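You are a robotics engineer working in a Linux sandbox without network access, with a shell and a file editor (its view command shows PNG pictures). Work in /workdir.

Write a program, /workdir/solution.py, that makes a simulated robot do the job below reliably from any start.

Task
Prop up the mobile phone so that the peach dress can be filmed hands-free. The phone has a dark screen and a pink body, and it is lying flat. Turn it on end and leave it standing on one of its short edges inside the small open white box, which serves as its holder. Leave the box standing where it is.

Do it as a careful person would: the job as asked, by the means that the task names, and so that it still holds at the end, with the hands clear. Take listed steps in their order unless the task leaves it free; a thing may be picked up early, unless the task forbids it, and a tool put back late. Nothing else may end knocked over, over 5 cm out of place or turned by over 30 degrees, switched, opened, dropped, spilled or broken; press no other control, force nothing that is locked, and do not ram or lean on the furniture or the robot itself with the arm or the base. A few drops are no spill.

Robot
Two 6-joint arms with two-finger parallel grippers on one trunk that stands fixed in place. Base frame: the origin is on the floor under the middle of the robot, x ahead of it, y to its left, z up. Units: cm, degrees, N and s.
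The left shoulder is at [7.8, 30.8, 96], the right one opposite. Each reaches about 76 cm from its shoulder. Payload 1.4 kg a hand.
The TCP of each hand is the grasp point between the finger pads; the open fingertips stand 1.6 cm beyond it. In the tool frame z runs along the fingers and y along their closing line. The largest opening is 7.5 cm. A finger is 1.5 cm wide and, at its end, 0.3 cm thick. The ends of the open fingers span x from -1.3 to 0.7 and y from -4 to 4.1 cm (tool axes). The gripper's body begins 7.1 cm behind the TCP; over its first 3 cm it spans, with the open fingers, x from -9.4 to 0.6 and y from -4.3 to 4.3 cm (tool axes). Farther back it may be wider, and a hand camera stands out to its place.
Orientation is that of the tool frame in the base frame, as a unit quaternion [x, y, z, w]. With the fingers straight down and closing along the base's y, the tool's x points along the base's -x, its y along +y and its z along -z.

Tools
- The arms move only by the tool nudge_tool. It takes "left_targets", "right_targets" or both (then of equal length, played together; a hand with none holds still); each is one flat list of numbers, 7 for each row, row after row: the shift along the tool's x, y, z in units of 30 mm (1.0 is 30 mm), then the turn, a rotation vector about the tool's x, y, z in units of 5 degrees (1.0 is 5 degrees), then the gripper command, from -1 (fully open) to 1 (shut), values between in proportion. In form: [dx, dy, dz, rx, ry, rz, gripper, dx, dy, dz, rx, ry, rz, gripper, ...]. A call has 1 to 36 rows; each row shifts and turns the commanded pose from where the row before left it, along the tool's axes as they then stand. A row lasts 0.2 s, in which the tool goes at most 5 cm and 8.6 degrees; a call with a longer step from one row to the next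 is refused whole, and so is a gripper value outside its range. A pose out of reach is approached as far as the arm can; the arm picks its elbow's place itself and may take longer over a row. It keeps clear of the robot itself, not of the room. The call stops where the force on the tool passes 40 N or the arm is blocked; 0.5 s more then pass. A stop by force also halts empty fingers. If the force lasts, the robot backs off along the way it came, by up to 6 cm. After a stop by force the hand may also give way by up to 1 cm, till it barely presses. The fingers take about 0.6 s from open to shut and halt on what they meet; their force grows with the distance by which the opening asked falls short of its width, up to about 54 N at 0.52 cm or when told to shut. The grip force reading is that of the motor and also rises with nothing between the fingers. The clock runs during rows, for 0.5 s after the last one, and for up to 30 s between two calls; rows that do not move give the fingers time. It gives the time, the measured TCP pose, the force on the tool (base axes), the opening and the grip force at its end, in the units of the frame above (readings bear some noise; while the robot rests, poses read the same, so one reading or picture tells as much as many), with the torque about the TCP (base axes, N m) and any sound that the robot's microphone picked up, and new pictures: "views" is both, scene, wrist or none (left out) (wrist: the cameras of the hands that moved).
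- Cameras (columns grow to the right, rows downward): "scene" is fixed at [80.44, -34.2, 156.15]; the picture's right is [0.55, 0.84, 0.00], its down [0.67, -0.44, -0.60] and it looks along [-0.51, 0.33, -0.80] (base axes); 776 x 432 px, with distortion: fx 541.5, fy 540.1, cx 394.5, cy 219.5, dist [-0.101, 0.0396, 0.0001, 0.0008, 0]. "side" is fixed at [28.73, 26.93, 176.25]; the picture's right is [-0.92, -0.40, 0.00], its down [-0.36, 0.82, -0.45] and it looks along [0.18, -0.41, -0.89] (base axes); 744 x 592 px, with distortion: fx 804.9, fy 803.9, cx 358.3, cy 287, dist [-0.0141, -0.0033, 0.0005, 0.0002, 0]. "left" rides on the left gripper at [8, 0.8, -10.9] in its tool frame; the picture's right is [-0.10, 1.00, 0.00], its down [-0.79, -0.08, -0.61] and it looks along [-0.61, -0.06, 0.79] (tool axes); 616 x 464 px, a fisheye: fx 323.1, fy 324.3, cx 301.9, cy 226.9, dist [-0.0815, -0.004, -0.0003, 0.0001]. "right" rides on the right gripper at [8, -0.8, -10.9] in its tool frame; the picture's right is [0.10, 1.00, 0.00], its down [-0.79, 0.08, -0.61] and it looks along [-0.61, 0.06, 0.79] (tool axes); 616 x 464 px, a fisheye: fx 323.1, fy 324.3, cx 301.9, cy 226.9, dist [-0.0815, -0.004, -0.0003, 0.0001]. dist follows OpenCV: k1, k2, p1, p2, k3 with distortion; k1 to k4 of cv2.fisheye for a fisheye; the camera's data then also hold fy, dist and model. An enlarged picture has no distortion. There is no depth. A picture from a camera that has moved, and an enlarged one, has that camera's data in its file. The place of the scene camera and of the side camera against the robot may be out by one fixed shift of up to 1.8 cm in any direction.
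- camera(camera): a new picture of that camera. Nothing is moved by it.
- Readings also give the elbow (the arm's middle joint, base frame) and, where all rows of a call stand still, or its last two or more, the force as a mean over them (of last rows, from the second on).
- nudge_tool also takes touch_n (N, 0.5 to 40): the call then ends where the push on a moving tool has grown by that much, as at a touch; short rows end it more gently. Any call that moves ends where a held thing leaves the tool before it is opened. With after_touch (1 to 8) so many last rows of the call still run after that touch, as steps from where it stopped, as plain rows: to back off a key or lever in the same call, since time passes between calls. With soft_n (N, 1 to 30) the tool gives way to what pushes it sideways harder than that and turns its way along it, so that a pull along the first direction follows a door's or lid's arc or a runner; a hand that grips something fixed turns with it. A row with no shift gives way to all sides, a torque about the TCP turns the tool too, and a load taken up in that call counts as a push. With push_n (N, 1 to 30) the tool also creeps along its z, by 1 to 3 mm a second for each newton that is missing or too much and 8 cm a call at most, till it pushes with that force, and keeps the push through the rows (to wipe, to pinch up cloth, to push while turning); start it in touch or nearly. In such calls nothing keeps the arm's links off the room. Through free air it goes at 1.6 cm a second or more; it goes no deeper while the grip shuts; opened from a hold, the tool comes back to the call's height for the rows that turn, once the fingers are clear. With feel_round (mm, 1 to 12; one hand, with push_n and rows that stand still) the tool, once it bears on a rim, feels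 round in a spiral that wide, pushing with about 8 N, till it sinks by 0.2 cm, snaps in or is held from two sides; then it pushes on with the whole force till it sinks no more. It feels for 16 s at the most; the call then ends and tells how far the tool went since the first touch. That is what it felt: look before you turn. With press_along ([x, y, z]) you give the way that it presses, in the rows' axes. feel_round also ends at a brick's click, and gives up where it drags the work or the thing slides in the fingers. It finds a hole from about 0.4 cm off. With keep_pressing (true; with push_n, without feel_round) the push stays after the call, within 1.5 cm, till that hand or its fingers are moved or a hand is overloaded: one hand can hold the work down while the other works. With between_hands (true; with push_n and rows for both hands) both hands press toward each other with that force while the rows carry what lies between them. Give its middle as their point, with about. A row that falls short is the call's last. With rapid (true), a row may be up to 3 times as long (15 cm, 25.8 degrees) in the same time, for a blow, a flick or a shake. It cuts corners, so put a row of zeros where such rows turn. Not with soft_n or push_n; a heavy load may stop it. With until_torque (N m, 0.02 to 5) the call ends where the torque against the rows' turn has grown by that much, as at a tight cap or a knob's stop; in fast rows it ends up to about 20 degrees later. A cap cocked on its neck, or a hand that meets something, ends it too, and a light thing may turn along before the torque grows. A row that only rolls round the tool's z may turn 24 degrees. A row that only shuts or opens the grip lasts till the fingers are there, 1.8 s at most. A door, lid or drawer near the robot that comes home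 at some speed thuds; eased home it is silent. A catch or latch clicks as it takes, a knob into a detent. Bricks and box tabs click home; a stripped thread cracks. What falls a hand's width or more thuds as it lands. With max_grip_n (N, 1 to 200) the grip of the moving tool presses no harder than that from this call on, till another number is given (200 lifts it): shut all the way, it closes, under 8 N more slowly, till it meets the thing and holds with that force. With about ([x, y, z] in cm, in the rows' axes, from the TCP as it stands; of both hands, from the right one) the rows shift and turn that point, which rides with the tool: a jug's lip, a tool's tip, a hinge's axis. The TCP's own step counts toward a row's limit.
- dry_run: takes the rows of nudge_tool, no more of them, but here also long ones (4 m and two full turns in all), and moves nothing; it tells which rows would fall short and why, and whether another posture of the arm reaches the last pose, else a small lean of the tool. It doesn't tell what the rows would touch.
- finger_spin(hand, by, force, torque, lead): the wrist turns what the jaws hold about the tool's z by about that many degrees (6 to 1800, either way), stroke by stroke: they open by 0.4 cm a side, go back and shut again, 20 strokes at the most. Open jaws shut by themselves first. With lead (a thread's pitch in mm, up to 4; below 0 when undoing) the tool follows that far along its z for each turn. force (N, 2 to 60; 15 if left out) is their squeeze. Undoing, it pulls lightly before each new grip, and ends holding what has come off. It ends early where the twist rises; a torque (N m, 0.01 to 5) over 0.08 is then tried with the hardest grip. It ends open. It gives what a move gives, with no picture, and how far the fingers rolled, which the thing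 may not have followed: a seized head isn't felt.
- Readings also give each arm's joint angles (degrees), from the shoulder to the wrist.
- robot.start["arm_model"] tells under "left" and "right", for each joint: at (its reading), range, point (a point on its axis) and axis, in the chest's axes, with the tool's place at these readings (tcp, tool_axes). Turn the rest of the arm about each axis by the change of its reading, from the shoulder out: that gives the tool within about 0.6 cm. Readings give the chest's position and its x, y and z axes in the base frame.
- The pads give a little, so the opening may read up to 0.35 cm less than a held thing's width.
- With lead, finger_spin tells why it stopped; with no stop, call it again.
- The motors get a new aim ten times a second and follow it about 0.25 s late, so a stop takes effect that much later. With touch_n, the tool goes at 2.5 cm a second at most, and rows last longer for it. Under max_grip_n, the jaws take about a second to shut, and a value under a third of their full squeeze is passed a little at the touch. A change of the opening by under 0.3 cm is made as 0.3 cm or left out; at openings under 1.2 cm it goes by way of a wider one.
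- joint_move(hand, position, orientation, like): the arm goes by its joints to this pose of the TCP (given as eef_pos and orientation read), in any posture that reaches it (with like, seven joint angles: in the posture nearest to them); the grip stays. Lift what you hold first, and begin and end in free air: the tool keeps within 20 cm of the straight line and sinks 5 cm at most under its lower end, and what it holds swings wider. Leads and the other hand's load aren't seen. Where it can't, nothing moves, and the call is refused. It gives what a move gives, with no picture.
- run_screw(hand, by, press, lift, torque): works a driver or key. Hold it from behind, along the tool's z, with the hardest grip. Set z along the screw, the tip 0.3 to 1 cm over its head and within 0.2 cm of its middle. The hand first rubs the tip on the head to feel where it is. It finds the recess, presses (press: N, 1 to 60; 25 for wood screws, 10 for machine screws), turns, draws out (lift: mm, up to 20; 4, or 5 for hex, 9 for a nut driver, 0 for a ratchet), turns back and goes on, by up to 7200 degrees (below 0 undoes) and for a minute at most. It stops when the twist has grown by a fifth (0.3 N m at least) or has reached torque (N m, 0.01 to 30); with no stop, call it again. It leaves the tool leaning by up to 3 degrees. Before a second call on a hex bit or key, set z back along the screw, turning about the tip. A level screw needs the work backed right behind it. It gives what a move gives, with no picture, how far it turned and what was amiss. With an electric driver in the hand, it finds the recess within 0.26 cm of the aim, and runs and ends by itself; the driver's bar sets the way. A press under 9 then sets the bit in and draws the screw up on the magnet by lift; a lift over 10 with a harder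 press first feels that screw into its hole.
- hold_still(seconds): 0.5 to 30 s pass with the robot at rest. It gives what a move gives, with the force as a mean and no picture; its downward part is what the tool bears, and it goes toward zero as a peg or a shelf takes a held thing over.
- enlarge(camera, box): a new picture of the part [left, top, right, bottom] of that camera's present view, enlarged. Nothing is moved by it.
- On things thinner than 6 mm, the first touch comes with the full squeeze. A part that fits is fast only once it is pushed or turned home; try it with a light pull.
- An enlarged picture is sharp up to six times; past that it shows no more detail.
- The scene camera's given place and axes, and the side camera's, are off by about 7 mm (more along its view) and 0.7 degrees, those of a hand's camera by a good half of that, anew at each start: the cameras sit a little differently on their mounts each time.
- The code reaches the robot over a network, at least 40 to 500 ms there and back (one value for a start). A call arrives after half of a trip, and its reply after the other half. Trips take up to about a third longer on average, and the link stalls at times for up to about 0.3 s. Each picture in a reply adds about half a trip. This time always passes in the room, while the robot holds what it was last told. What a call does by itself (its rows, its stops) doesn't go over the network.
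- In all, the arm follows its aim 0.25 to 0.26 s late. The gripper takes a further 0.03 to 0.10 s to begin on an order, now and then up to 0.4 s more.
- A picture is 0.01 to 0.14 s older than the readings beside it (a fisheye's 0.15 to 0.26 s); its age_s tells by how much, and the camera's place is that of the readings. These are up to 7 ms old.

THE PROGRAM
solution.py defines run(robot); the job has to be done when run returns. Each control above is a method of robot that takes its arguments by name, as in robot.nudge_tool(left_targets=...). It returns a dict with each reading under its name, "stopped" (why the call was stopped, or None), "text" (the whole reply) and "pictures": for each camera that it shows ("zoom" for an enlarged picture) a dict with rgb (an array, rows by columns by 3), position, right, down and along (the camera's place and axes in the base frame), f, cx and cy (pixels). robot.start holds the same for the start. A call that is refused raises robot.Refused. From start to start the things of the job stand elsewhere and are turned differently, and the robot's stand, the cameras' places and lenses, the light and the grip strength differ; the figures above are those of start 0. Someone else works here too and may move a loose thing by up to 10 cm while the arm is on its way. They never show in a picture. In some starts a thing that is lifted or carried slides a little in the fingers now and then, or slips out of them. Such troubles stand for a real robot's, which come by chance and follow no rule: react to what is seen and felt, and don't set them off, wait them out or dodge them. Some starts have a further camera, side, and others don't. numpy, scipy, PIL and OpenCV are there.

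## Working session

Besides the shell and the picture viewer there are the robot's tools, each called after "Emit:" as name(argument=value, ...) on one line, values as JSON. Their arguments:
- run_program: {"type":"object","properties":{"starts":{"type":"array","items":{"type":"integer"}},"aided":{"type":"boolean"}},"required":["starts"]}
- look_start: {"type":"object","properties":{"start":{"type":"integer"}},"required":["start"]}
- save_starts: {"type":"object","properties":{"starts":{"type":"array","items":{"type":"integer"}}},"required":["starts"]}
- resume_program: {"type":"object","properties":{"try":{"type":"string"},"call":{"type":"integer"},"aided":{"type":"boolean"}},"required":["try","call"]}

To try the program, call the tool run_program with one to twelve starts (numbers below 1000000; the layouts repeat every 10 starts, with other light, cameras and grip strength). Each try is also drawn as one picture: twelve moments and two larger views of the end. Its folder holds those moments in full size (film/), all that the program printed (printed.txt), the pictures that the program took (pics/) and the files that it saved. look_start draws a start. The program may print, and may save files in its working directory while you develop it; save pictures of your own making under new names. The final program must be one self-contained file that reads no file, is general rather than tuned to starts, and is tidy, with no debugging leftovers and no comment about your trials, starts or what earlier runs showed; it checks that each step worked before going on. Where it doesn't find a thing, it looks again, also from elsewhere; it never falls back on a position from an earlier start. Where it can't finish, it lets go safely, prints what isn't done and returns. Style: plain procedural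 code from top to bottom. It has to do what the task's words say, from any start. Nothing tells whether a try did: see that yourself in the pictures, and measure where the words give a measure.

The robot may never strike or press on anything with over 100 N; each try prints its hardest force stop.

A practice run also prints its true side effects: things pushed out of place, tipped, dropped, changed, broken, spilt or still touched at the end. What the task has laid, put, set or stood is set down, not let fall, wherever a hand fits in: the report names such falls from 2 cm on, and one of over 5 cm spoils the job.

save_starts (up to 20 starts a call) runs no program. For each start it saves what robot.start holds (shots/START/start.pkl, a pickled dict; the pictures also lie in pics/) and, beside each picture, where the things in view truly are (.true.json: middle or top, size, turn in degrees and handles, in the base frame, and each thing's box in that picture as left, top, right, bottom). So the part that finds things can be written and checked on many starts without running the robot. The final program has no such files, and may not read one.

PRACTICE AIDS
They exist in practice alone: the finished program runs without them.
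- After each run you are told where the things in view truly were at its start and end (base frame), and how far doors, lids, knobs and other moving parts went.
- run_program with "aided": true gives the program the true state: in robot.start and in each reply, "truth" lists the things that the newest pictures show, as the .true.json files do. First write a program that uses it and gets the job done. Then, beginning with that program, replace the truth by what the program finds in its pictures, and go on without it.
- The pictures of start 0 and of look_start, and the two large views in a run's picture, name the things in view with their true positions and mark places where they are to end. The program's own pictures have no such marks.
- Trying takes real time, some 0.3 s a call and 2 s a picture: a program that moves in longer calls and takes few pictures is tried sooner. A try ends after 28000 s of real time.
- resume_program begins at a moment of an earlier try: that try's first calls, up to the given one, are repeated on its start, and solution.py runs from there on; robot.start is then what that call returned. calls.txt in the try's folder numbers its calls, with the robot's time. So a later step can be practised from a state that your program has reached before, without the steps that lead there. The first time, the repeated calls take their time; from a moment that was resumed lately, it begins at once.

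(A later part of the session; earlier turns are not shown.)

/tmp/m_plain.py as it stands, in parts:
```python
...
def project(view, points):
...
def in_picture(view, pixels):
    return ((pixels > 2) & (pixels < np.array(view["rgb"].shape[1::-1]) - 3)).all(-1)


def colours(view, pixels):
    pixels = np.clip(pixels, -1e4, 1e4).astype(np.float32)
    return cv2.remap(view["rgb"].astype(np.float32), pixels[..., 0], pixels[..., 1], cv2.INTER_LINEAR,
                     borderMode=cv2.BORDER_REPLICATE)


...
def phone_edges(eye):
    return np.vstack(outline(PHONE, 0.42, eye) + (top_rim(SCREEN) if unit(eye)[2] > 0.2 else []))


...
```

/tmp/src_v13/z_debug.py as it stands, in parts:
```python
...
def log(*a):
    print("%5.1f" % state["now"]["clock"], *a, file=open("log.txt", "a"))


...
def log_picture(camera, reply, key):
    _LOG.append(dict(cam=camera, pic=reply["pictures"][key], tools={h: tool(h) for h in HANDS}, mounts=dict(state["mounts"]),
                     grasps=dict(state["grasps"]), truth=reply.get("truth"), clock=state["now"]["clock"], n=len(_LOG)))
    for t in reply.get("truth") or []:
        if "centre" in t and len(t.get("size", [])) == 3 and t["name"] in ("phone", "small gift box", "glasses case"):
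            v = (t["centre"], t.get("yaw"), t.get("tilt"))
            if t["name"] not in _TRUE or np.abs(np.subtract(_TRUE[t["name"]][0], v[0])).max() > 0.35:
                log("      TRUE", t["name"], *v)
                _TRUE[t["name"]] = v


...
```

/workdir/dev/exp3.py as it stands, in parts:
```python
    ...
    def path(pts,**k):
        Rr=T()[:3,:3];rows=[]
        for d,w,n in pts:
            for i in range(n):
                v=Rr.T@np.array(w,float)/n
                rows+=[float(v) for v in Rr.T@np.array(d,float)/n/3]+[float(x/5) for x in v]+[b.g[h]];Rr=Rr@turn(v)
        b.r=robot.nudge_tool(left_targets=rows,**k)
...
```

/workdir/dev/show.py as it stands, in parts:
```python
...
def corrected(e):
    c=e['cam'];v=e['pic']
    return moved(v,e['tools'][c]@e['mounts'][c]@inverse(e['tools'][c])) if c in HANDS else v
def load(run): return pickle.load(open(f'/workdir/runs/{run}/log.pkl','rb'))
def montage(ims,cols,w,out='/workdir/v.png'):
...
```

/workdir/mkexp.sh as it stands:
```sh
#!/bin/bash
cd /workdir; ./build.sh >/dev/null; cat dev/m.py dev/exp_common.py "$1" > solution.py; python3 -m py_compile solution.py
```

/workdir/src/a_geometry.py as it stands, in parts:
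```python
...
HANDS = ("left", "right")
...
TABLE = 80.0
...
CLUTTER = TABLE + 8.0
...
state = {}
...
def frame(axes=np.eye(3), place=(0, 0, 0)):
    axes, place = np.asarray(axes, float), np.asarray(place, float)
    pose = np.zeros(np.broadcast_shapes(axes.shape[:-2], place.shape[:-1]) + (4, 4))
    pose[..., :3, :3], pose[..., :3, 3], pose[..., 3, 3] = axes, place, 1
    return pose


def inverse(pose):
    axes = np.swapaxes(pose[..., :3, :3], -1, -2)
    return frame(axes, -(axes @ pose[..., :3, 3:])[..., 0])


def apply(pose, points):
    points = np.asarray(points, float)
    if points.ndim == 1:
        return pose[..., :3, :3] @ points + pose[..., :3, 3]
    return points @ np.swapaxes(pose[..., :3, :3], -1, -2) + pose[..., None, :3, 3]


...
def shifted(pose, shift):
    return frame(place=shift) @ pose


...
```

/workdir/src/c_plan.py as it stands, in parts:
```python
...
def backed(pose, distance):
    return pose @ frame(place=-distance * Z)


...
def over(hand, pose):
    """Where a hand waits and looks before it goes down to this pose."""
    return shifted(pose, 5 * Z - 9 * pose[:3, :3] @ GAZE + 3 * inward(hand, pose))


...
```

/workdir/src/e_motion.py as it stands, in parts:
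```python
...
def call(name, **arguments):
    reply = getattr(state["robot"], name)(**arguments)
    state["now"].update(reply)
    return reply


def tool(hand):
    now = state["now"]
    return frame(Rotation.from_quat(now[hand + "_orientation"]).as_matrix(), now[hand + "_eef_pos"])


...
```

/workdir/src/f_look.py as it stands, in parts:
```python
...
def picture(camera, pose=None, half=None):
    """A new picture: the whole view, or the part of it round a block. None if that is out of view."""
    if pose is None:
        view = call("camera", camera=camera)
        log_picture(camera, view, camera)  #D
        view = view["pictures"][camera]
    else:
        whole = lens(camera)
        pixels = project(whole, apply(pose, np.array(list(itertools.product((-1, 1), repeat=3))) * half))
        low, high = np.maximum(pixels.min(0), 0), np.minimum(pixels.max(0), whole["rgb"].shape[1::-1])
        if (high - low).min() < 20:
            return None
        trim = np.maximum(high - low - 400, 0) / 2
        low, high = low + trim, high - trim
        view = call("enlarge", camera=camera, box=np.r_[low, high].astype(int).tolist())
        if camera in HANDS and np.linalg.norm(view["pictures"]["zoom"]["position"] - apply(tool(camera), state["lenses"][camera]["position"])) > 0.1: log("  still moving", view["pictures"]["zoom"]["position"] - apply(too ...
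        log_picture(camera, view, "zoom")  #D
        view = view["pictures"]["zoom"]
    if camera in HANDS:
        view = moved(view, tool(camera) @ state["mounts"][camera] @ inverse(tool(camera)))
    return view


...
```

```bash
cd /workdir && cat > dev/exp_common.py <<'E'


def setup(robot, runname, idx, jaws=None):
    L = _pickle.load(open("/workdir/runs/%s/log.pkl" % runname, "rb"))
    e = L[idx]
    state.update(robot=robot, now=dict(robot.start), jaws=jaws or {h: -1 for h in HANDS}, grasps=dict(e["grasps"]), mounts=dict(e["mounts"]),
                 lenses=e.get("lenses", {}), dress=np.array([82, 42, TABLE]), box=e.get("box", frame()), floor=CLUTTER, front=46, raised=True)
    return L


def truth(cam="scene"):
    r = state["robot"].enlarge(camera=cam, box=[200, 100, 700, 400])
    t = {x["name"]: x for x in r["truth"] if "centre" in x}
    return [(k[:5], t[k]["centre"], t[k].get("yaw"), t[k].get("tilt")) for k in ("phone", "glasses case") if k in t]

E
python3 - <<'E'
p='/workdir/src/z_debug.py';s=open(p).read()
s=s.replace('grasps=dict(state["grasps"]), truth','grasps=dict(state["grasps"]), box=state["box"], lenses={c: dict(v, rgb=v["rgb"][:, :, :0]) for c, v in state["lenses"].items()}, truth')
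open(p,'w').write(s)
p='/workdir/src/f_look.py';s=open(p).read()
s=s.replace('["position"])) > 0.1: log("  still','["position"])) > 0.3: log("  still')
open(p,'w').write(s)
E
cat > /tmp/e1.py <<'E'
def _run(robot):
    setup(robot, "014_start32", 12, dict(left=1, right=-1))
    h = "left"; n = state["now"]
    print(n["left_opening"], n["left_gripper_force"], truth())
    a = backed(shifted(tool(h), 1.5 * Z), 1); b = over(h, tool(h)); last = tool(h); rows = []
    for pose in (a, b):
        step = inverse(last) @ pose; shift = step[:3, 3]; count = int(np.linalg.norm(shift)) + 1
        rows += [[*shift / count / 3, 0, 0, 0, 1]] * count; last = pose
    for k in range(0, 12, 2):
        r = call("nudge_tool", left_targets=np.ravel(rows[k:k + 2]).tolist())
        print(n["clock"], n["left_eef_pos"], n["left_opening"], n["left_gripper_force"], n["left_wrist_force"], truth(), (r["stopped"] or "")[:60])
        if r["stopped"]: break
E
./mkexp.sh /tmp/e1.py
```

```text
(no output)
```

Emit:
resume_program(try="014_start32", call=25, aided=true)

```text
start 32: the program ran to its end; ended at 45 s after 9 calls; force stops 0; side effects: none; picture: runs/015_start32/film.png
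truly, at the start (base frame, cm): phone middle [54.0, 6.0, 84.6], turned -90.0 degrees; small gift box top [44.9, -18.2, 80.3], turned -76.0 degrees; small gift box middle [44.9, -18.2, 84.8], turned -76.0 degrees; record key middle [54.0, 0.2, 85.2], slid to -0.0 (shut 0.0, open 0.2); glasses case lid middle [54.0, 6.0, 83.5], turned to -0.0 degrees (shut 0.0, open 105.0); glasses case middle [54.0, 6.0, 81.0], turned -90.0 degrees; tape dispenser middle [52.0, -41.0, 83.6], turned -90.0 degrees; third bench drawer middle [60.8, -11.3, 67.3], slid to -0.0 (shut 0.0, open 34.0)
truly, at the end (base frame, cm): phone middle [56.0, 8.1, 84.6], turned -82.0 degrees; small gift box top [44.9, -18.2, 80.3], turned -76.0 degrees; glasses case lid middle [54.4, 5.9, 83.5], turned to -0.0 degrees (shut 0.0, open 105.0); record key middle [56.8, 2.4, 85.2], slid to -0.0 (shut 0.0, open 0.2); glasses case middle [54.4, 5.9, 81.0], turned -89.0 degrees; polish lid middle [73.0, -9.0, 81.5], turned -90.0 degrees; polish tin middle [73.0, -9.0, 80.8], turned -90.0 degrees; small gift box middle [44.9, -18.2, 84.8], turned -76.0 degrees; third bench drawer middle [60.8, -11.3, 67.3], slid to -0.0 (shut 0.0, open 34.0); tape dispenser middle [52.0, -41.0, 83.6], turned -90.0 degrees; polish dauber middle [72.0, -18.0, 83.7], turned -90.0 degrees; shoe brush middle [82.5, -15.0, 82.0], turned -85.0 degrees; second bench drawer middle [60.8, 39.2, 67.3], slid to 0.0 (shut 0.0, open 34.0)
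truly, parts that move: record key slides from 0 (shut) to 2 (open) mm: -0 at the start, -0 to -0 on the way, -0 at the end; glasses case lid turns from 0 (shut) to 105 (open) degrees: -0 at the start, -0 to -0 on the way, -0 at the end; third bench drawer slides from 0 (shut) to 340 (open) mm: -0 at the start, -0 to -0 on the way, -0 at the end; second bench drawer slides from 0 (shut) to 340 (open) mm: 0 at the start, 0 to 0 on the way, 0 at the end
7.22 56.1 [('phone', [54.3, 5.9, 84.6], -89.0, 0), ('glass', [54.4, 5.9, 81.0], -89.0, 0)]
39.5 [53.9, 4.23, 85.9] 7.22 56.2 [-4.1, 2.7, -3.1] [('phone', [53.9, 6.2, 84.9], -89.0, 1), ('glass', [54.4, 5.9, 81.0], -89.0, 0)] 
41.2 [53.41, 4.83, 85.98] 7.22 56.4 [9.4, -6.3, -1.0] [('phone', [53.3, 6.9, 84.9], -89.0, 3), ('glass', [54.4, 5.9, 81.0], -89.0, 0)] 
42.9 [52.84, 5.91, 87.94] 7.31 0.5 [7.3, -4.4, 0.5] [('phone', [56.0, 8.1, 84.6], -82.0, 0), ('glass', [54.4, 5.9, 81.0], -89.0, 0)] 
44.6 [52.91, 6.02, 88.28] 0.0 43.2 [-2.3, 1.2, -0.2] [('phone', [56.0, 8.1, 84.6], -82.0, 0), ('glass', [54.4, 5.9, 81.0], -89.0, 0)] stopped in row 1 (left hand): the held thing left the tool;
```

```bash
cd /workdir/dev && cat > /tmp/c4.py <<'E'
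import sys;sys.path.insert(0,'/workdir/dev')
from show import *
import os,json
def startview(run,cam):
    j=json.load(open(f'/workdir/runs/{run}/pics/000_{cam}.json'))
    v={k:(np.array(x) if isinstance(x,list) else x) for k,x in j.items()}
    v['rgb']=np.array(Image.open(f'/workdir/runs/{run}/pics/000_{cam}.png').convert('RGB'));return v
def chroma(c):
    l=np.log(c.astype(float)+5);return np.stack([l[...,0]-l[...,1],l[...,2]-l[...,1],l[...,1]],-1)
def body(view,pose,d=.2):
    E=phone_edges(apply(inverse(pose),view['position']));E=E[E[:,9]==0]
    px=project(view,apply(pose,E[:,:3]-E[:,6:9]*d));ok=in_picture(view,px)
    c=chroma(colours(view,px[ok][None])[0]);return np.median(c[c[:,2]>np.percentile(c[:,2],30)],0)
if __name__=='__main__':
  ims=[]
  for r in sorted(os.listdir('/workdir/runs')):
    if r[:3] not in('010','012','013','014'): continue
    L=load(r);o=r[1:3]+'/'+r[9:].ljust(2)
    for h in HANDS:
        E=[e for e in L if e['cam']==h and e.get('fits') and 'guess' in e['fits'][0] and 'group' not in e['fits'][0]]
        if not E: continue
        e=E[0];v=corrected(e);b=body(v,e['fits'][0]['pose']);c=chroma(v['rgb'][::8,::8]).reshape(-1,3);t=np.median(c[c[:,2]>4.5],0)
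        s=chroma(startview(r,h)['rgb'][::4,::4]).reshape(-1,3);s1=np.median(s[s[:,2]>4.5],0);s2=np.median(s[(s[:,2]>3.3)&(s[:,2]<4.2)],0)
        o+=' | %s P%5.2f%6.2f %.1f pic%5.2f%6.2f start%5.2f%6.2f'%(h[0],*b,*t[:2],*s1[:2])
        if r=='014_start31': ims+=[v['rgb'],startview(r,h)['rgb'],L[9]['pic']['rgb']]
    print(o)
  montage(ims,3,400)
E
python3 /tmp/c4.py
```

```text
10/0  | l P 0.12  0.02 4.9 pic 0.18 -0.18 start 0.15 -0.11 | r P 0.20 -0.07 4.5 pic 0.18 -0.18 start 0.15 -0.13
10/11 | l P 0.15 -0.01 5.0 pic 0.18 -0.20 start 0.17 -0.14
10/13 | l P 0.10  0.07 5.1 pic 0.16 -0.17 start 0.14 -0.11 | r P 0.18 -0.04 4.7 pic 0.17 -0.14 start 0.13 -0.10
10/15 | l P 0.20  0.03 5.0 pic 0.27 -0.21 start 0.25 -0.13 | r P 0.16 -0.01 4.5 pic 0.17 -0.13 start 0.13 -0.09
10/16 | l P 0.13  0.01 4.8 pic 0.17 -0.18 start 0.15 -0.12 | r P 0.17 -0.02 4.7 pic 0.15 -0.08 start 0.14 -0.09
10/18 | l P 0.13  0.03 5.0 pic 0.17 -0.17 start 0.14 -0.10 | r P 0.16  0.04 4.6 pic 0.14 -0.07 start 0.14 -0.11
10/2  | l P 0.15 -0.00 5.0 pic 0.19 -0.20 start 0.16 -0.13 | r P 0.20 -0.07 4.5 pic 0.19 -0.16 start 0.16 -0.12
10/7  | l P 0.09  0.09 5.1 pic 0.15 -0.14 start 0.13 -0.09 | r P 0.18 -0.04 4.8 pic 0.17 -0.13 start 0.15 -0.10
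12/11 | l P 0.15 -0.01 5.0 pic 0.18 -0.20 start 0.17 -0.14 | r P 0.18 -0.03 4.6 pic 0.16 -0.06 start 0.17 -0.12
12/14 | l P 0.19 -0.03 4.8 pic 0.22 -0.24 start 0.19 -0.15
12/20 | l P 0.13  0.01 4.9 pic 0.16 -0.17 start 0.14 -0.11 | r P 0.27 -0.10 4.4 pic 0.24 -0.19 start 0.22 -0.15
12/22 | l P 0.15  0.02 5.1 pic 0.19 -0.17 start 0.16 -0.10
12/4  | l P 0.16  0.03 4.8 pic 0.21 -0.18 start 0.17 -0.10 | r P 0.04  0.03 4.2 pic 0.14 -0.07 start 0.16 -0.11
12/6  | l P 0.13  0.02 5.0 pic 0.17 -0.18 start 0.15 -0.11
13/14 | l P 0.19 -0.06 4.8 pic 0.22 -0.24 start 0.19 -0.15 | r P 0.14 -0.08 5.0 pic 0.11 -0.10 start 0.13 -0.09
13/20 | l P 0.15 -0.02 4.9 pic 0.17 -0.17 start 0.14 -0.11 | r P 0.25 -0.05 4.6 pic 0.23 -0.15 start 0.22 -0.15
13/21 | l P 0.14 -0.02 4.9 pic 0.16 -0.20 start 0.14 -0.13 | r P 0.19 -0.04 4.6 pic 0.16 -0.08 start 0.18 -0.13
13/22 | l P 0.16  0.00 5.1 pic 0.19 -0.18 start 0.16 -0.10
13/4  | l P 0.18  0.00 4.7 pic 0.21 -0.17 start 0.17 -0.10 | r P 0.19 -0.02 4.3 pic 0.15 -0.13 start 0.16 -0.11
13/6  | l P 0.15 -0.01 4.9 pic 0.17 -0.18 start 0.15 -0.11 | r P 0.11  0.06 4.7 pic 0.14 -0.06 start 0.15 -0.12
14/23 | l P 0.14  0.00 4.9 pic 0.15 -0.17 start 0.13 -0.09 | r P 0.19 -0.03 4.6 pic 0.14 -0.12 start 0.16 -0.13
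14/24 | l P 0.18 -0.04 4.6 pic 0.18 -0.19 start 0.13 -0.12
14/26 | l P 0.18 -0.01 4.8 pic 0.20 -0.19 start 0.17 -0.12 | r P 0.02  0.05 5.0 pic 0.16 -0.10 start 0.17 -0.13
14/30 | l P 0.20 -0.05 4.9 pic 0.20 -0.20 start 0.18 -0.14 | r P 0.19 -0.03 4.5 pic 0.19 -0.12 start 0.18 -0.11
14/31 | r P 0.04  0.02 4.6 pic 0.04 -0.09 start 0.04 -0.07
14/32 | l P 0.16  0.03 4.9 pic 0.18 -0.15 start 0.16 -0.09 | r P 0.10  0.00 4.7 pic 0.09 -0.08 start 0.09 -0.07
```

```bash
cd /workdir && cat build.sh && wc -l src/*.py && cat src/a_geometry.py src/b_arm.py src/c_plan.py
```

```text
#!/bin/bash
cd /workdir/src
cat [a-g]_*.py > /tmp/m_plain.py
grep -v '#D$' /tmp/m_plain.py > /workdir/final.py
cat /tmp/m_plain.py z_debug.py > /workdir/dev/m.py
if [ "$1" = final ]; then cp /workdir/final.py /workdir/solution.py; else cp /workdir/dev/m.py /workdir/solution.py; fi
python3 -m py_compile /workdir/solution.py /workdir/final.py && wc -l /workdir/final.py
   86 src/a_geometry.py
   89 src/b_arm.py
  180 src/c_plan.py
  207 src/d_vision.py
   83 src/e_motion.py
  197 src/f_look.py
  235 src/g_task.py
   48 src/z_debug.py
 1125 total
"""Stand the phone on its bottom edge in the white box.

One hand takes the phone by its width, the other takes it over by its faces at the camera end and
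lowers it into the box. Poses are 4 x 4 frames in cm. The phone's x points to its camera end and its z out
of the screen; the box's x runs along its short side and its z up.
"""
import itertools

import cv2
import numpy as np
from scipy.ndimage import gaussian_filter1d
from scipy.spatial.transform import Rotation
from scipy.special import expit

X, Y, Z = np.eye(3)
HANDS = ("left", "right")
OTHER = {"left": "right", "right": "left"}

# Half sizes of the things, and heights in the room.
PHONE = np.array([7.4, 3.65, 0.5])
SCREEN = np.array([6.99, 3.29, 0.55])
BOX = np.array([3.1, 4.6, 4.85])
WALL = 0.3
INSIDE = 2 * BOX[2] - WALL
TABLE = 80.0
REST = 4.1
CLUTTER = TABLE + 8.0
HOVER = INSIDE + 3

# The arms: link lengths, joint ranges and the jaws' full opening.
UPPER_ARM, FOREARM, WRIST = 26.4, 25.22, 7.37
WRIST_TO_TCP = np.array([4.43, 0, 16.69])
ELBOW_STRAIGHT = np.radians(13.75)
JOINT_MIN = np.array([-148, -88, 2, -88, 2, -118.0])
JOINT_MAX = np.array([173, 118, 175, 88, 178, 118.0])
OPEN, AJAR = 7.5, 5.0
EYE, GAZE = np.array([8, 0, -10.9]), np.array([-0.61, 0, 0.79])

state = {}


# ---------------------------------------------------------------- geometry

def unit(v):
    return v / np.maximum(np.linalg.norm(v, axis=-1, keepdims=True), 1e-9)


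def frame(axes=np.eye(3), place=(0, 0, 0)):
    axes, place = np.asarray(axes, float), np.asarray(place, float)
    pose = np.zeros(np.broadcast_shapes(axes.shape[:-2], place.shape[:-1]) + (4, 4))
    pose[..., :3, :3], pose[..., :3, 3], pose[..., 3, 3] = axes, place, 1
    return pose


def inverse(pose):
    axes = np.swapaxes(pose[..., :3, :3], -1, -2)
    return frame(axes, -(axes @ pose[..., :3, 3:])[..., 0])


def apply(pose, points):
    points = np.asarray(points, float)
    if points.ndim == 1:
        return pose[..., :3, :3] @ points + pose[..., :3, 3]
    return points @ np.swapaxes(pose[..., :3, :3], -1, -2) + pose[..., None, :3, 3]


def turn(degrees):
    return Rotation.from_rotvec(np.radians(degrees)).as_matrix()


def turn_of(axes):
    return np.degrees(Rotation.from_matrix(axes).as_rotvec())


def shifted(pose, shift):
    return frame(place=shift) @ pose


def angle_between(a, b):
    return np.degrees(np.arccos(np.clip(unit(a) @ unit(b), -1, 1)))


def heading(direction):
    return np.degrees(np.arctan2(direction[1], direction[0]))


# ---------------------------------------------------------------- the arms' model

def shoulder(hand):
    return np.array([6.0, 30.0 if hand == "left" else -30.0, 96.0])


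def inward(hand, poses):
    """The level direction from these poses toward the hand's shoulder."""
    return unit((shoulder(hand) - poses[..., :3, 3]) * [1, 1, 0])


def joints(hand, pose):
    """Joint angles for tool poses, and the degrees to spare before a limit (below 0: out of reach)."""
    side = np.sign(shoulder(hand)[1])
    wrist = apply(pose, -WRIST_TO_TCP) - shoulder(hand)
    out = unit(wrist * [1, 1, 0])
    x, y, z = (pose[..., :3, k] for k in range(3))
    pitch = np.arctan2((z * out).sum(-1), z[..., 2]) % (2 * np.pi)
    swing = np.arcsin(np.clip((z * np.cross(Z, out)).sum(-1), -1, 1))
    hinge = np.sin(pitch)[..., None] * Z - np.cos(pitch)[..., None] * out
    roll = np.arctan2((y * hinge).sum(-1), -(x * hinge).sum(-1))
    u = (wrist * out).sum(-1) - 2.0 - WRIST * np.sin(pitch)
    v = wrist[..., 2] - WRIST * np.cos(pitch)
    span = np.hypot(u, v)
    bend = np.arccos(np.clip((span ** 2 - UPPER_ARM ** 2 - FOREARM ** 2) / (2 * UPPER_ARM * FOREARM), -1, 1))
    lift = np.arctan2(u, v) - np.arctan2(FOREARM * np.sin(bend), UPPER_ARM + FOREARM * np.cos(bend))
    elbow = bend + ELBOW_STRAIGHT
    angles = np.degrees(np.stack([-side * np.arctan2(out[..., 1], out[..., 0]), lift, elbow,
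                                  pitch - lift - elbow, np.pi / 2 + side * swing, -side * roll], -1))
    spare = np.minimum(angles - JOINT_MIN, JOINT_MAX - angles).min(-1)
    return angles, np.minimum(spare, 5 * (UPPER_ARM + FOREARM - span))


def links(hand, angles):
    """The tool pose for joint angles, and points along the arm from the elbow to the wrist's motor."""
    side = np.sign(shoulder(hand)[1])
    base, lift, elbow, flex, swing, roll = np.radians(np.moveaxis(angles, -1, 0))[..., None]
    out = np.cos(base) * X - side * np.sin(base) * Y
    upper, fore, along, hinge = (np.sin(a) * out + np.cos(a) * Z for a in (
        lift, lift + elbow - ELBOW_STRAIGHT, lift + elbow + flex, lift + elbow + flex - np.pi / 2))
    start = shoulder(hand) + 2.0 * out + UPPER_ARM * upper
    wrist = start + FOREARM * fore + WRIST * along
    z = np.sin(swing) * along - side * np.cos(swing) * np.cross(Z, out)
    y = -side * np.sin(roll) * hinge - np.cos(roll) * np.cross(z, hinge)
    axes = np.stack([np.cross(y, z), y, z], -1)
    points = [start + k * FOREARM * fore for k in (0, 0.35, 0.7, 1)] + [wrist, wrist + 6 * hinge]
    return frame(axes, wrist + axes @ WRIST_TO_TCP), np.stack(points, -2)


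def hand_balls(opening):
    """Balls (x, y, z, radius) that cover a hand above its fingertips, in the tool frame."""
    half = opening / 2
    side = [(-2, half + 1, -5, 2.4), (-7.5, half + 1.3, -6.8, 1.6), (-2, 2, -9.3, 2.7), (-7, 2, -9.3, 2.7)]
    middle = [(-4.4, 0, -13, 3.5), (8.5, 0, -11.5, 1.8), (3.5, 0, -12.5, 1.2)]
    return np.array(side + [(x, -y, z, r) for x, y, z, r in side] + middle)


def arm_balls(hand, pose, opening=OPEN):
    """Centres and radii of balls that cover an arm at these tool poses."""
    balls = hand_balls(opening)
    points = links(hand, joints(hand, pose)[0])[1]
    return np.concatenate([apply(pose, balls[:, :3]), points], -2), np.r_[balls[:, 3], np.full(6, 4.2)]


def gap(first, second):
    distance = np.linalg.norm(first[0][..., :, None, :] - second[0][..., None, :, :], axis=-1)
    return (distance - first[1][:, None] - second[1]).min((-1, -2))


def hidden(eye, points, balls):
    """Which points the balls hide from the eye."""
    centres, sight = balls[0] - eye, points - eye
    share = np.clip(centres @ sight.T / (sight ** 2).sum(1), 0, 1)
    return (np.linalg.norm(share[..., None] * sight - centres[:, None], axis=2) < balls[1][:, None]).any(0)


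def room(balls, floor):
    """How far the balls keep off the box, off the robot's chest and above the given height."""
    centres, radii = balls
    to_box = np.linalg.norm(np.maximum(np.abs(apply(inverse(state["box"]), centres)) - BOX, 0), axis=-1)
    to_chest = np.maximum(centres[..., 0] - 14, centres[..., 2] - 100)
    return (np.min([to_box, to_chest, centres[..., 2] - floor], 0) - radii).min(-1)


def ease(hand, poses, floor):
    """The lesser of the reach and the room (cm) to spare; 3 and more is comfortable."""
    return np.minimum(joints(hand, poses)[1] / 3, room(arm_balls(hand, poses), floor))


# ---------------------------------------------------------------- planning

def width_grasp(along, tilt, flip):
    """The tool in the phone's frame, with the fingers on the two long edges."""
    return frame(turn(tilt * Y) @ np.diag([flip, -flip, -1]), along * X)


def face_grasp(tilt, flip):
    """The tool in the phone's frame, with the fingers on the screen and the back at the camera end."""
    return frame(turn(tilt * Z) @ np.stack([-flip * Y, flip * Z, -X], 1), 5.6 * X)


def leaves_foot_free(grasp):
    """Whether the fingers stay above the box when a phone held like this stands in it."""
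    return grasp[0, 3] > 3


def backed(pose, distance):
    return pose @ frame(place=-distance * Z)


def slant():
    """The roll with which the jaws come down on the lying phone."""
    return 18 if state["raised"] else 11


def outward(hand, phone):
    """The half turn that gives the lying phone's frame its z up and its y away from the hand's shoulder."""
    up, out = np.sign(phone[2, 2]), np.sign((phone[:3, 3] - shoulder(hand)) @ phone[:3, 1])
    return frame(np.diag([up * out, out, up]))


def rolled(hand, phone, grasp, roll):
    """A width grasp on the lying phone, rolled so that the finger nearer to the shoulder is the lower."""
    half_turn = outward(hand, phone)
    return phone @ half_turn @ frame(turn(roll * X)) @ half_turn @ grasp


def over(hand, pose):
    """Where a hand waits and looks before it goes down to this pose."""
    return shifted(pose, 5 * Z - 9 * pose[:3, :3] @ GAZE + 3 * inward(hand, pose))


def peeking(hold, above=28, aside=0):
    """The tool in the phone's frame where it looks at a face from the side, before it takes this face grasp."""
    return frame(turn(aside * Z) @ turn(above * unit(np.cross(apply(hold, 8 * X - 20 * Z), Z)))) @ backed(hold, 13)


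def standing(way, height):
    """The phone in the box's frame, with its foot this high over the floor; way is (facing, lean)."""
    axes = turn(way[0] * Z) @ turn(way[1] * Y) @ np.stack([Z, -Y, X], 1)
    depth = np.clip(1 - height / INSIDE, 0, 1)
    foot = depth * (1.7 * np.sign(axes[0, 0]) - INSIDE * axes[0, 0]) * X + (WALL - BOX[2] + height) * Z
    return frame(axes, foot + PHONE[0] * axes[:, 0])


def best_put(hand, grasp):
    """(merit, way) of the best way to stand a phone held like this in the box, best with its back to the dress."""
    ways = list(itertools.product((0, -12, 12, 180, 168, 192), (-4, 4, -9, 9)))
    phones = state["box"] @ np.array([[standing(way, height) for height in (0, 7, HOVER)] for way in ways])
    poses = np.concatenate([phones @ grasp, backed(phones[:, :1] @ grasp, 6)], 1)
    merit = np.minimum(ease(hand, poses, CLUTTER - 2).min(1), 4)
    merit -= [0.4 * (facing % 180 != 0) + 0.4 * (abs(lean) > 4) + 0.1 * (lean > 0) for facing, lean in ways]
    merit -= 0.8 * (phones[:, 0, :3, 2] @ (state["dress"] - state["box"][:3, 3]) > 0)
    return merit.max(), ways[merit.argmax()]


def rank_holds(hand):
    """A hand's face grasps that reach the box, each with its merit and way, the best first."""
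    holds = [face_grasp(tilt, flip) for tilt in range(-60, 61, 10) for flip in (1, -1)]
    ranked = sorted(((hold, *best_put(hand, hold)) for hold in holds), key=lambda item: -item[1])
    return [item for item in ranked if item[1] > -1]


def meeting_places(near=None):
    """Poses of the phone low over the middle of the table: of all kinds, or near a given one."""
    random, front = np.random.default_rng(0), state["front"]
    if near is None:
        axes = Rotation.from_quat(random.normal(size=(12000, 4))).as_matrix()
        places = random.uniform([front, -12, CLUTTER], [front + 8, 12, CLUTTER + 16], (12000, 3))
    else:
        axes = turn(random.normal(size=(3000, 3)) * 10) @ near[:3, :3]
        places = near[:3, 3] + random.normal(size=(3000, 3)) * 2.5
    places[:, 0] = np.maximum(places[:, 0], front)
    places[:, 2] = np.maximum(places[:, 2], CLUTTER + 2 + np.abs(axes[:, 2] * PHONE).sum(1))
    return frame(axes, places)


def best_meeting(giver, grasp, start, holds, phones):
    """(merit, the phone's pose, the taker's grasp) of the best hand-over to one of the ranked holds."""
    taker = OTHER[giver]
    reach = np.min([joints(giver, backed(phones @ grasp, back))[1] for back in (0, 6)], 0) / 3
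    phones, reach = phones[reach > 2], reach[reach > 2]
    giving = arm_balls(giver, phones @ grasp)
    spare = np.minimum(np.minimum(reach, 4), room(giving, CLUTTER))
    effort = np.abs(joints(giver, phones @ grasp)[0] - joints(giver, start)[0]).max(1, initial=0) / 120
    effort += (phones[:, 2, 3] - CLUTTER) / 15
    best = (-np.inf, None, None)
    for hold, merit, way in holds:
        if merit < best[0]:
            break
        poses = np.array([phones @ hold, phones @ backed(hold, 8), phones @ peeking(hold, -28 * np.sign(grasp[2, 2]))])
        reach = joints(taker, poses)[1].min(0) / 3
        able = reach > 2
        if not able.any():
            continue
        taking, looking = arm_balls(taker, poses[0, able], AJAR), arm_balls(taker, poses[2, able])
        onward = joints(taker, poses[0, able])[0] - joints(taker, state["box"] @ standing(way, HOVER) @ hold)[0]
        other = (giving[0][able], giving[1])
        merits = np.min([spare[able], reach[able], room(taking, CLUTTER), room(looking, CLUTTER),
                         2 + gap(taking, other), gap(looking, other) - 1], 0)
        merits += merit - 4 - effort[able] - np.abs(onward).max(1) / 200
        if merits.max() > best[0]:
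            best = (merits.max(), phones[able][merits.argmax()], hold)
    return best


def rank_peeks(taker, phone, hold):
    """Poses from which the taker sees the phone in the other hand, the clearest view first."""
    giving = arm_balls(OTHER[taker], tool(OTHER[taker]))
    points, ranked = apply(phone, np.vstack(top_rim(SCREEN))[:, :3]), []
    for above, aside in itertools.product((20, 28, 40, -20, -28, -40), (0, -20, 20)):
        pose = phone @ peeking(hold, above, aside)
        merit = min(ease(taker, pose, CLUTTER), gap(arm_balls(taker, pose), giving) - 1, 3)
        merit -= 8 * hidden(apply(pose, EYE), points, giving).mean() + abs(abs(above) - 30) / 20 + abs(aside) / 40 + (above < 0)
        ranked.append((merit, pose, above, aside))
    log("peeks", [(round(float(m), 1), a, b) for m, _, a, b in sorted(ranked, key=lambda item: -item[0])[:3]])  #D
    return [item[1] for item in sorted(ranked, key=lambda item: -item[0])]


def best_roll(hand, phone, grasp):
    """(merit, roll) for the grip: more roll reaches farther, but grips less squarely."""
    pose = rolled(hand, phone, grasp, slant())
    way_down = joints(hand, np.array([pose, shifted(pose, 4 * Z), over(hand, pose)]))[1].min() / 3 - 3
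    rolls = (0, 4, 8, 12, 15, 18) if state["raised"] else (0, 2)
    poses = np.array([rolled(hand, phone, grasp, roll) for roll in rolls])
    merits = np.minimum(joints(hand, poses)[1] / 3 - 3, np.minimum(room(arm_balls(hand, poses), TABLE - 1), 3))
    merits -= np.array(rolls) / 15
    return min(way_down, merits.max()), rolls[merits.argmax()]


def best_pick(phone):
    """(merit, hand, grasp) of the best width grasp on the lying phone: for a hand-over, or straight for the box."""
    best = (-np.inf, None, None)
    upside, meetings = frame(turn(180 * (phone[2, 2] < 0) * X)), meeting_places()
    for hand in HANDS:
        holds = rank_holds(OTHER[hand])
        for along, tilt, flip in itertools.product((-3, -1, 4.8), (-38, -30, -20, -10, 0, 10, 20, 30, 38), (1, -1)):
            grasp = upside @ width_grasp(along, tilt, flip)
            merit = best_roll(hand, phone, grasp)[0] - (tilt / 30) ** 2
            if merit > max(best[0], -3):
                if leaves_foot_free(grasp):
                    merit += 0.6 * (best_put(hand, grasp)[0] - 8)
                else:
                    merit += 0.6 * (best_meeting(hand, grasp, phone @ grasp, holds, meetings)[0] - 4)
                if merit > best[0]:
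                    best = (merit, hand, grasp)
    return best


def best_watch(hand, target, across, others):
    """A new pose from which a hand's camera sees the target, best along the given direction.

    others: poses of the other hand, which may neither touch this arm nor hide the target."""
    side = np.sign(shoulder(hand)[1])
    places = np.array(list(itertools.product(range(26, 56, 6), side * np.arange(-6, 43, 6), (99, 104, 110))))
    z = unit(target - places)
    y = unit(np.cross(Z, z))
    poses = frame(np.stack([np.cross(y, z), y, z], -1), places)
    poses = np.concatenate([poses @ frame(turn(roll * Z)) for roll in (0, -50, 50, 180)])
    eyes, balls, others = apply(poses, EYE), arm_balls(hand, poses), [arm_balls(OTHER[hand], pose) for pose in others]
    merit = np.min([np.full(len(poses), 4), ease(hand, poses, state["floor"] + 2), poses[:, 2, 3] - state["floor"] - 4]
                   + [gap(balls, other) - 5 for other in others], 0)
    merit += np.abs(unit(target - eyes) @ across) - np.abs(np.linalg.norm(target - eyes, axis=1) - 36) / 15
    merit -= 3 * np.abs(unit(target - eyes)[:, 2] + 0.55) + 3 * hidden(target, eyes, others[-1])
    merit -= np.abs(joints(hand, poses)[0] - joints(hand, tool(hand))[0]).max(1) / 150
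    merit -= 2 * (np.linalg.norm(eyes - apply(tool(hand), EYE), axis=1) < 8)
    return poses[merit.argmax()]
```

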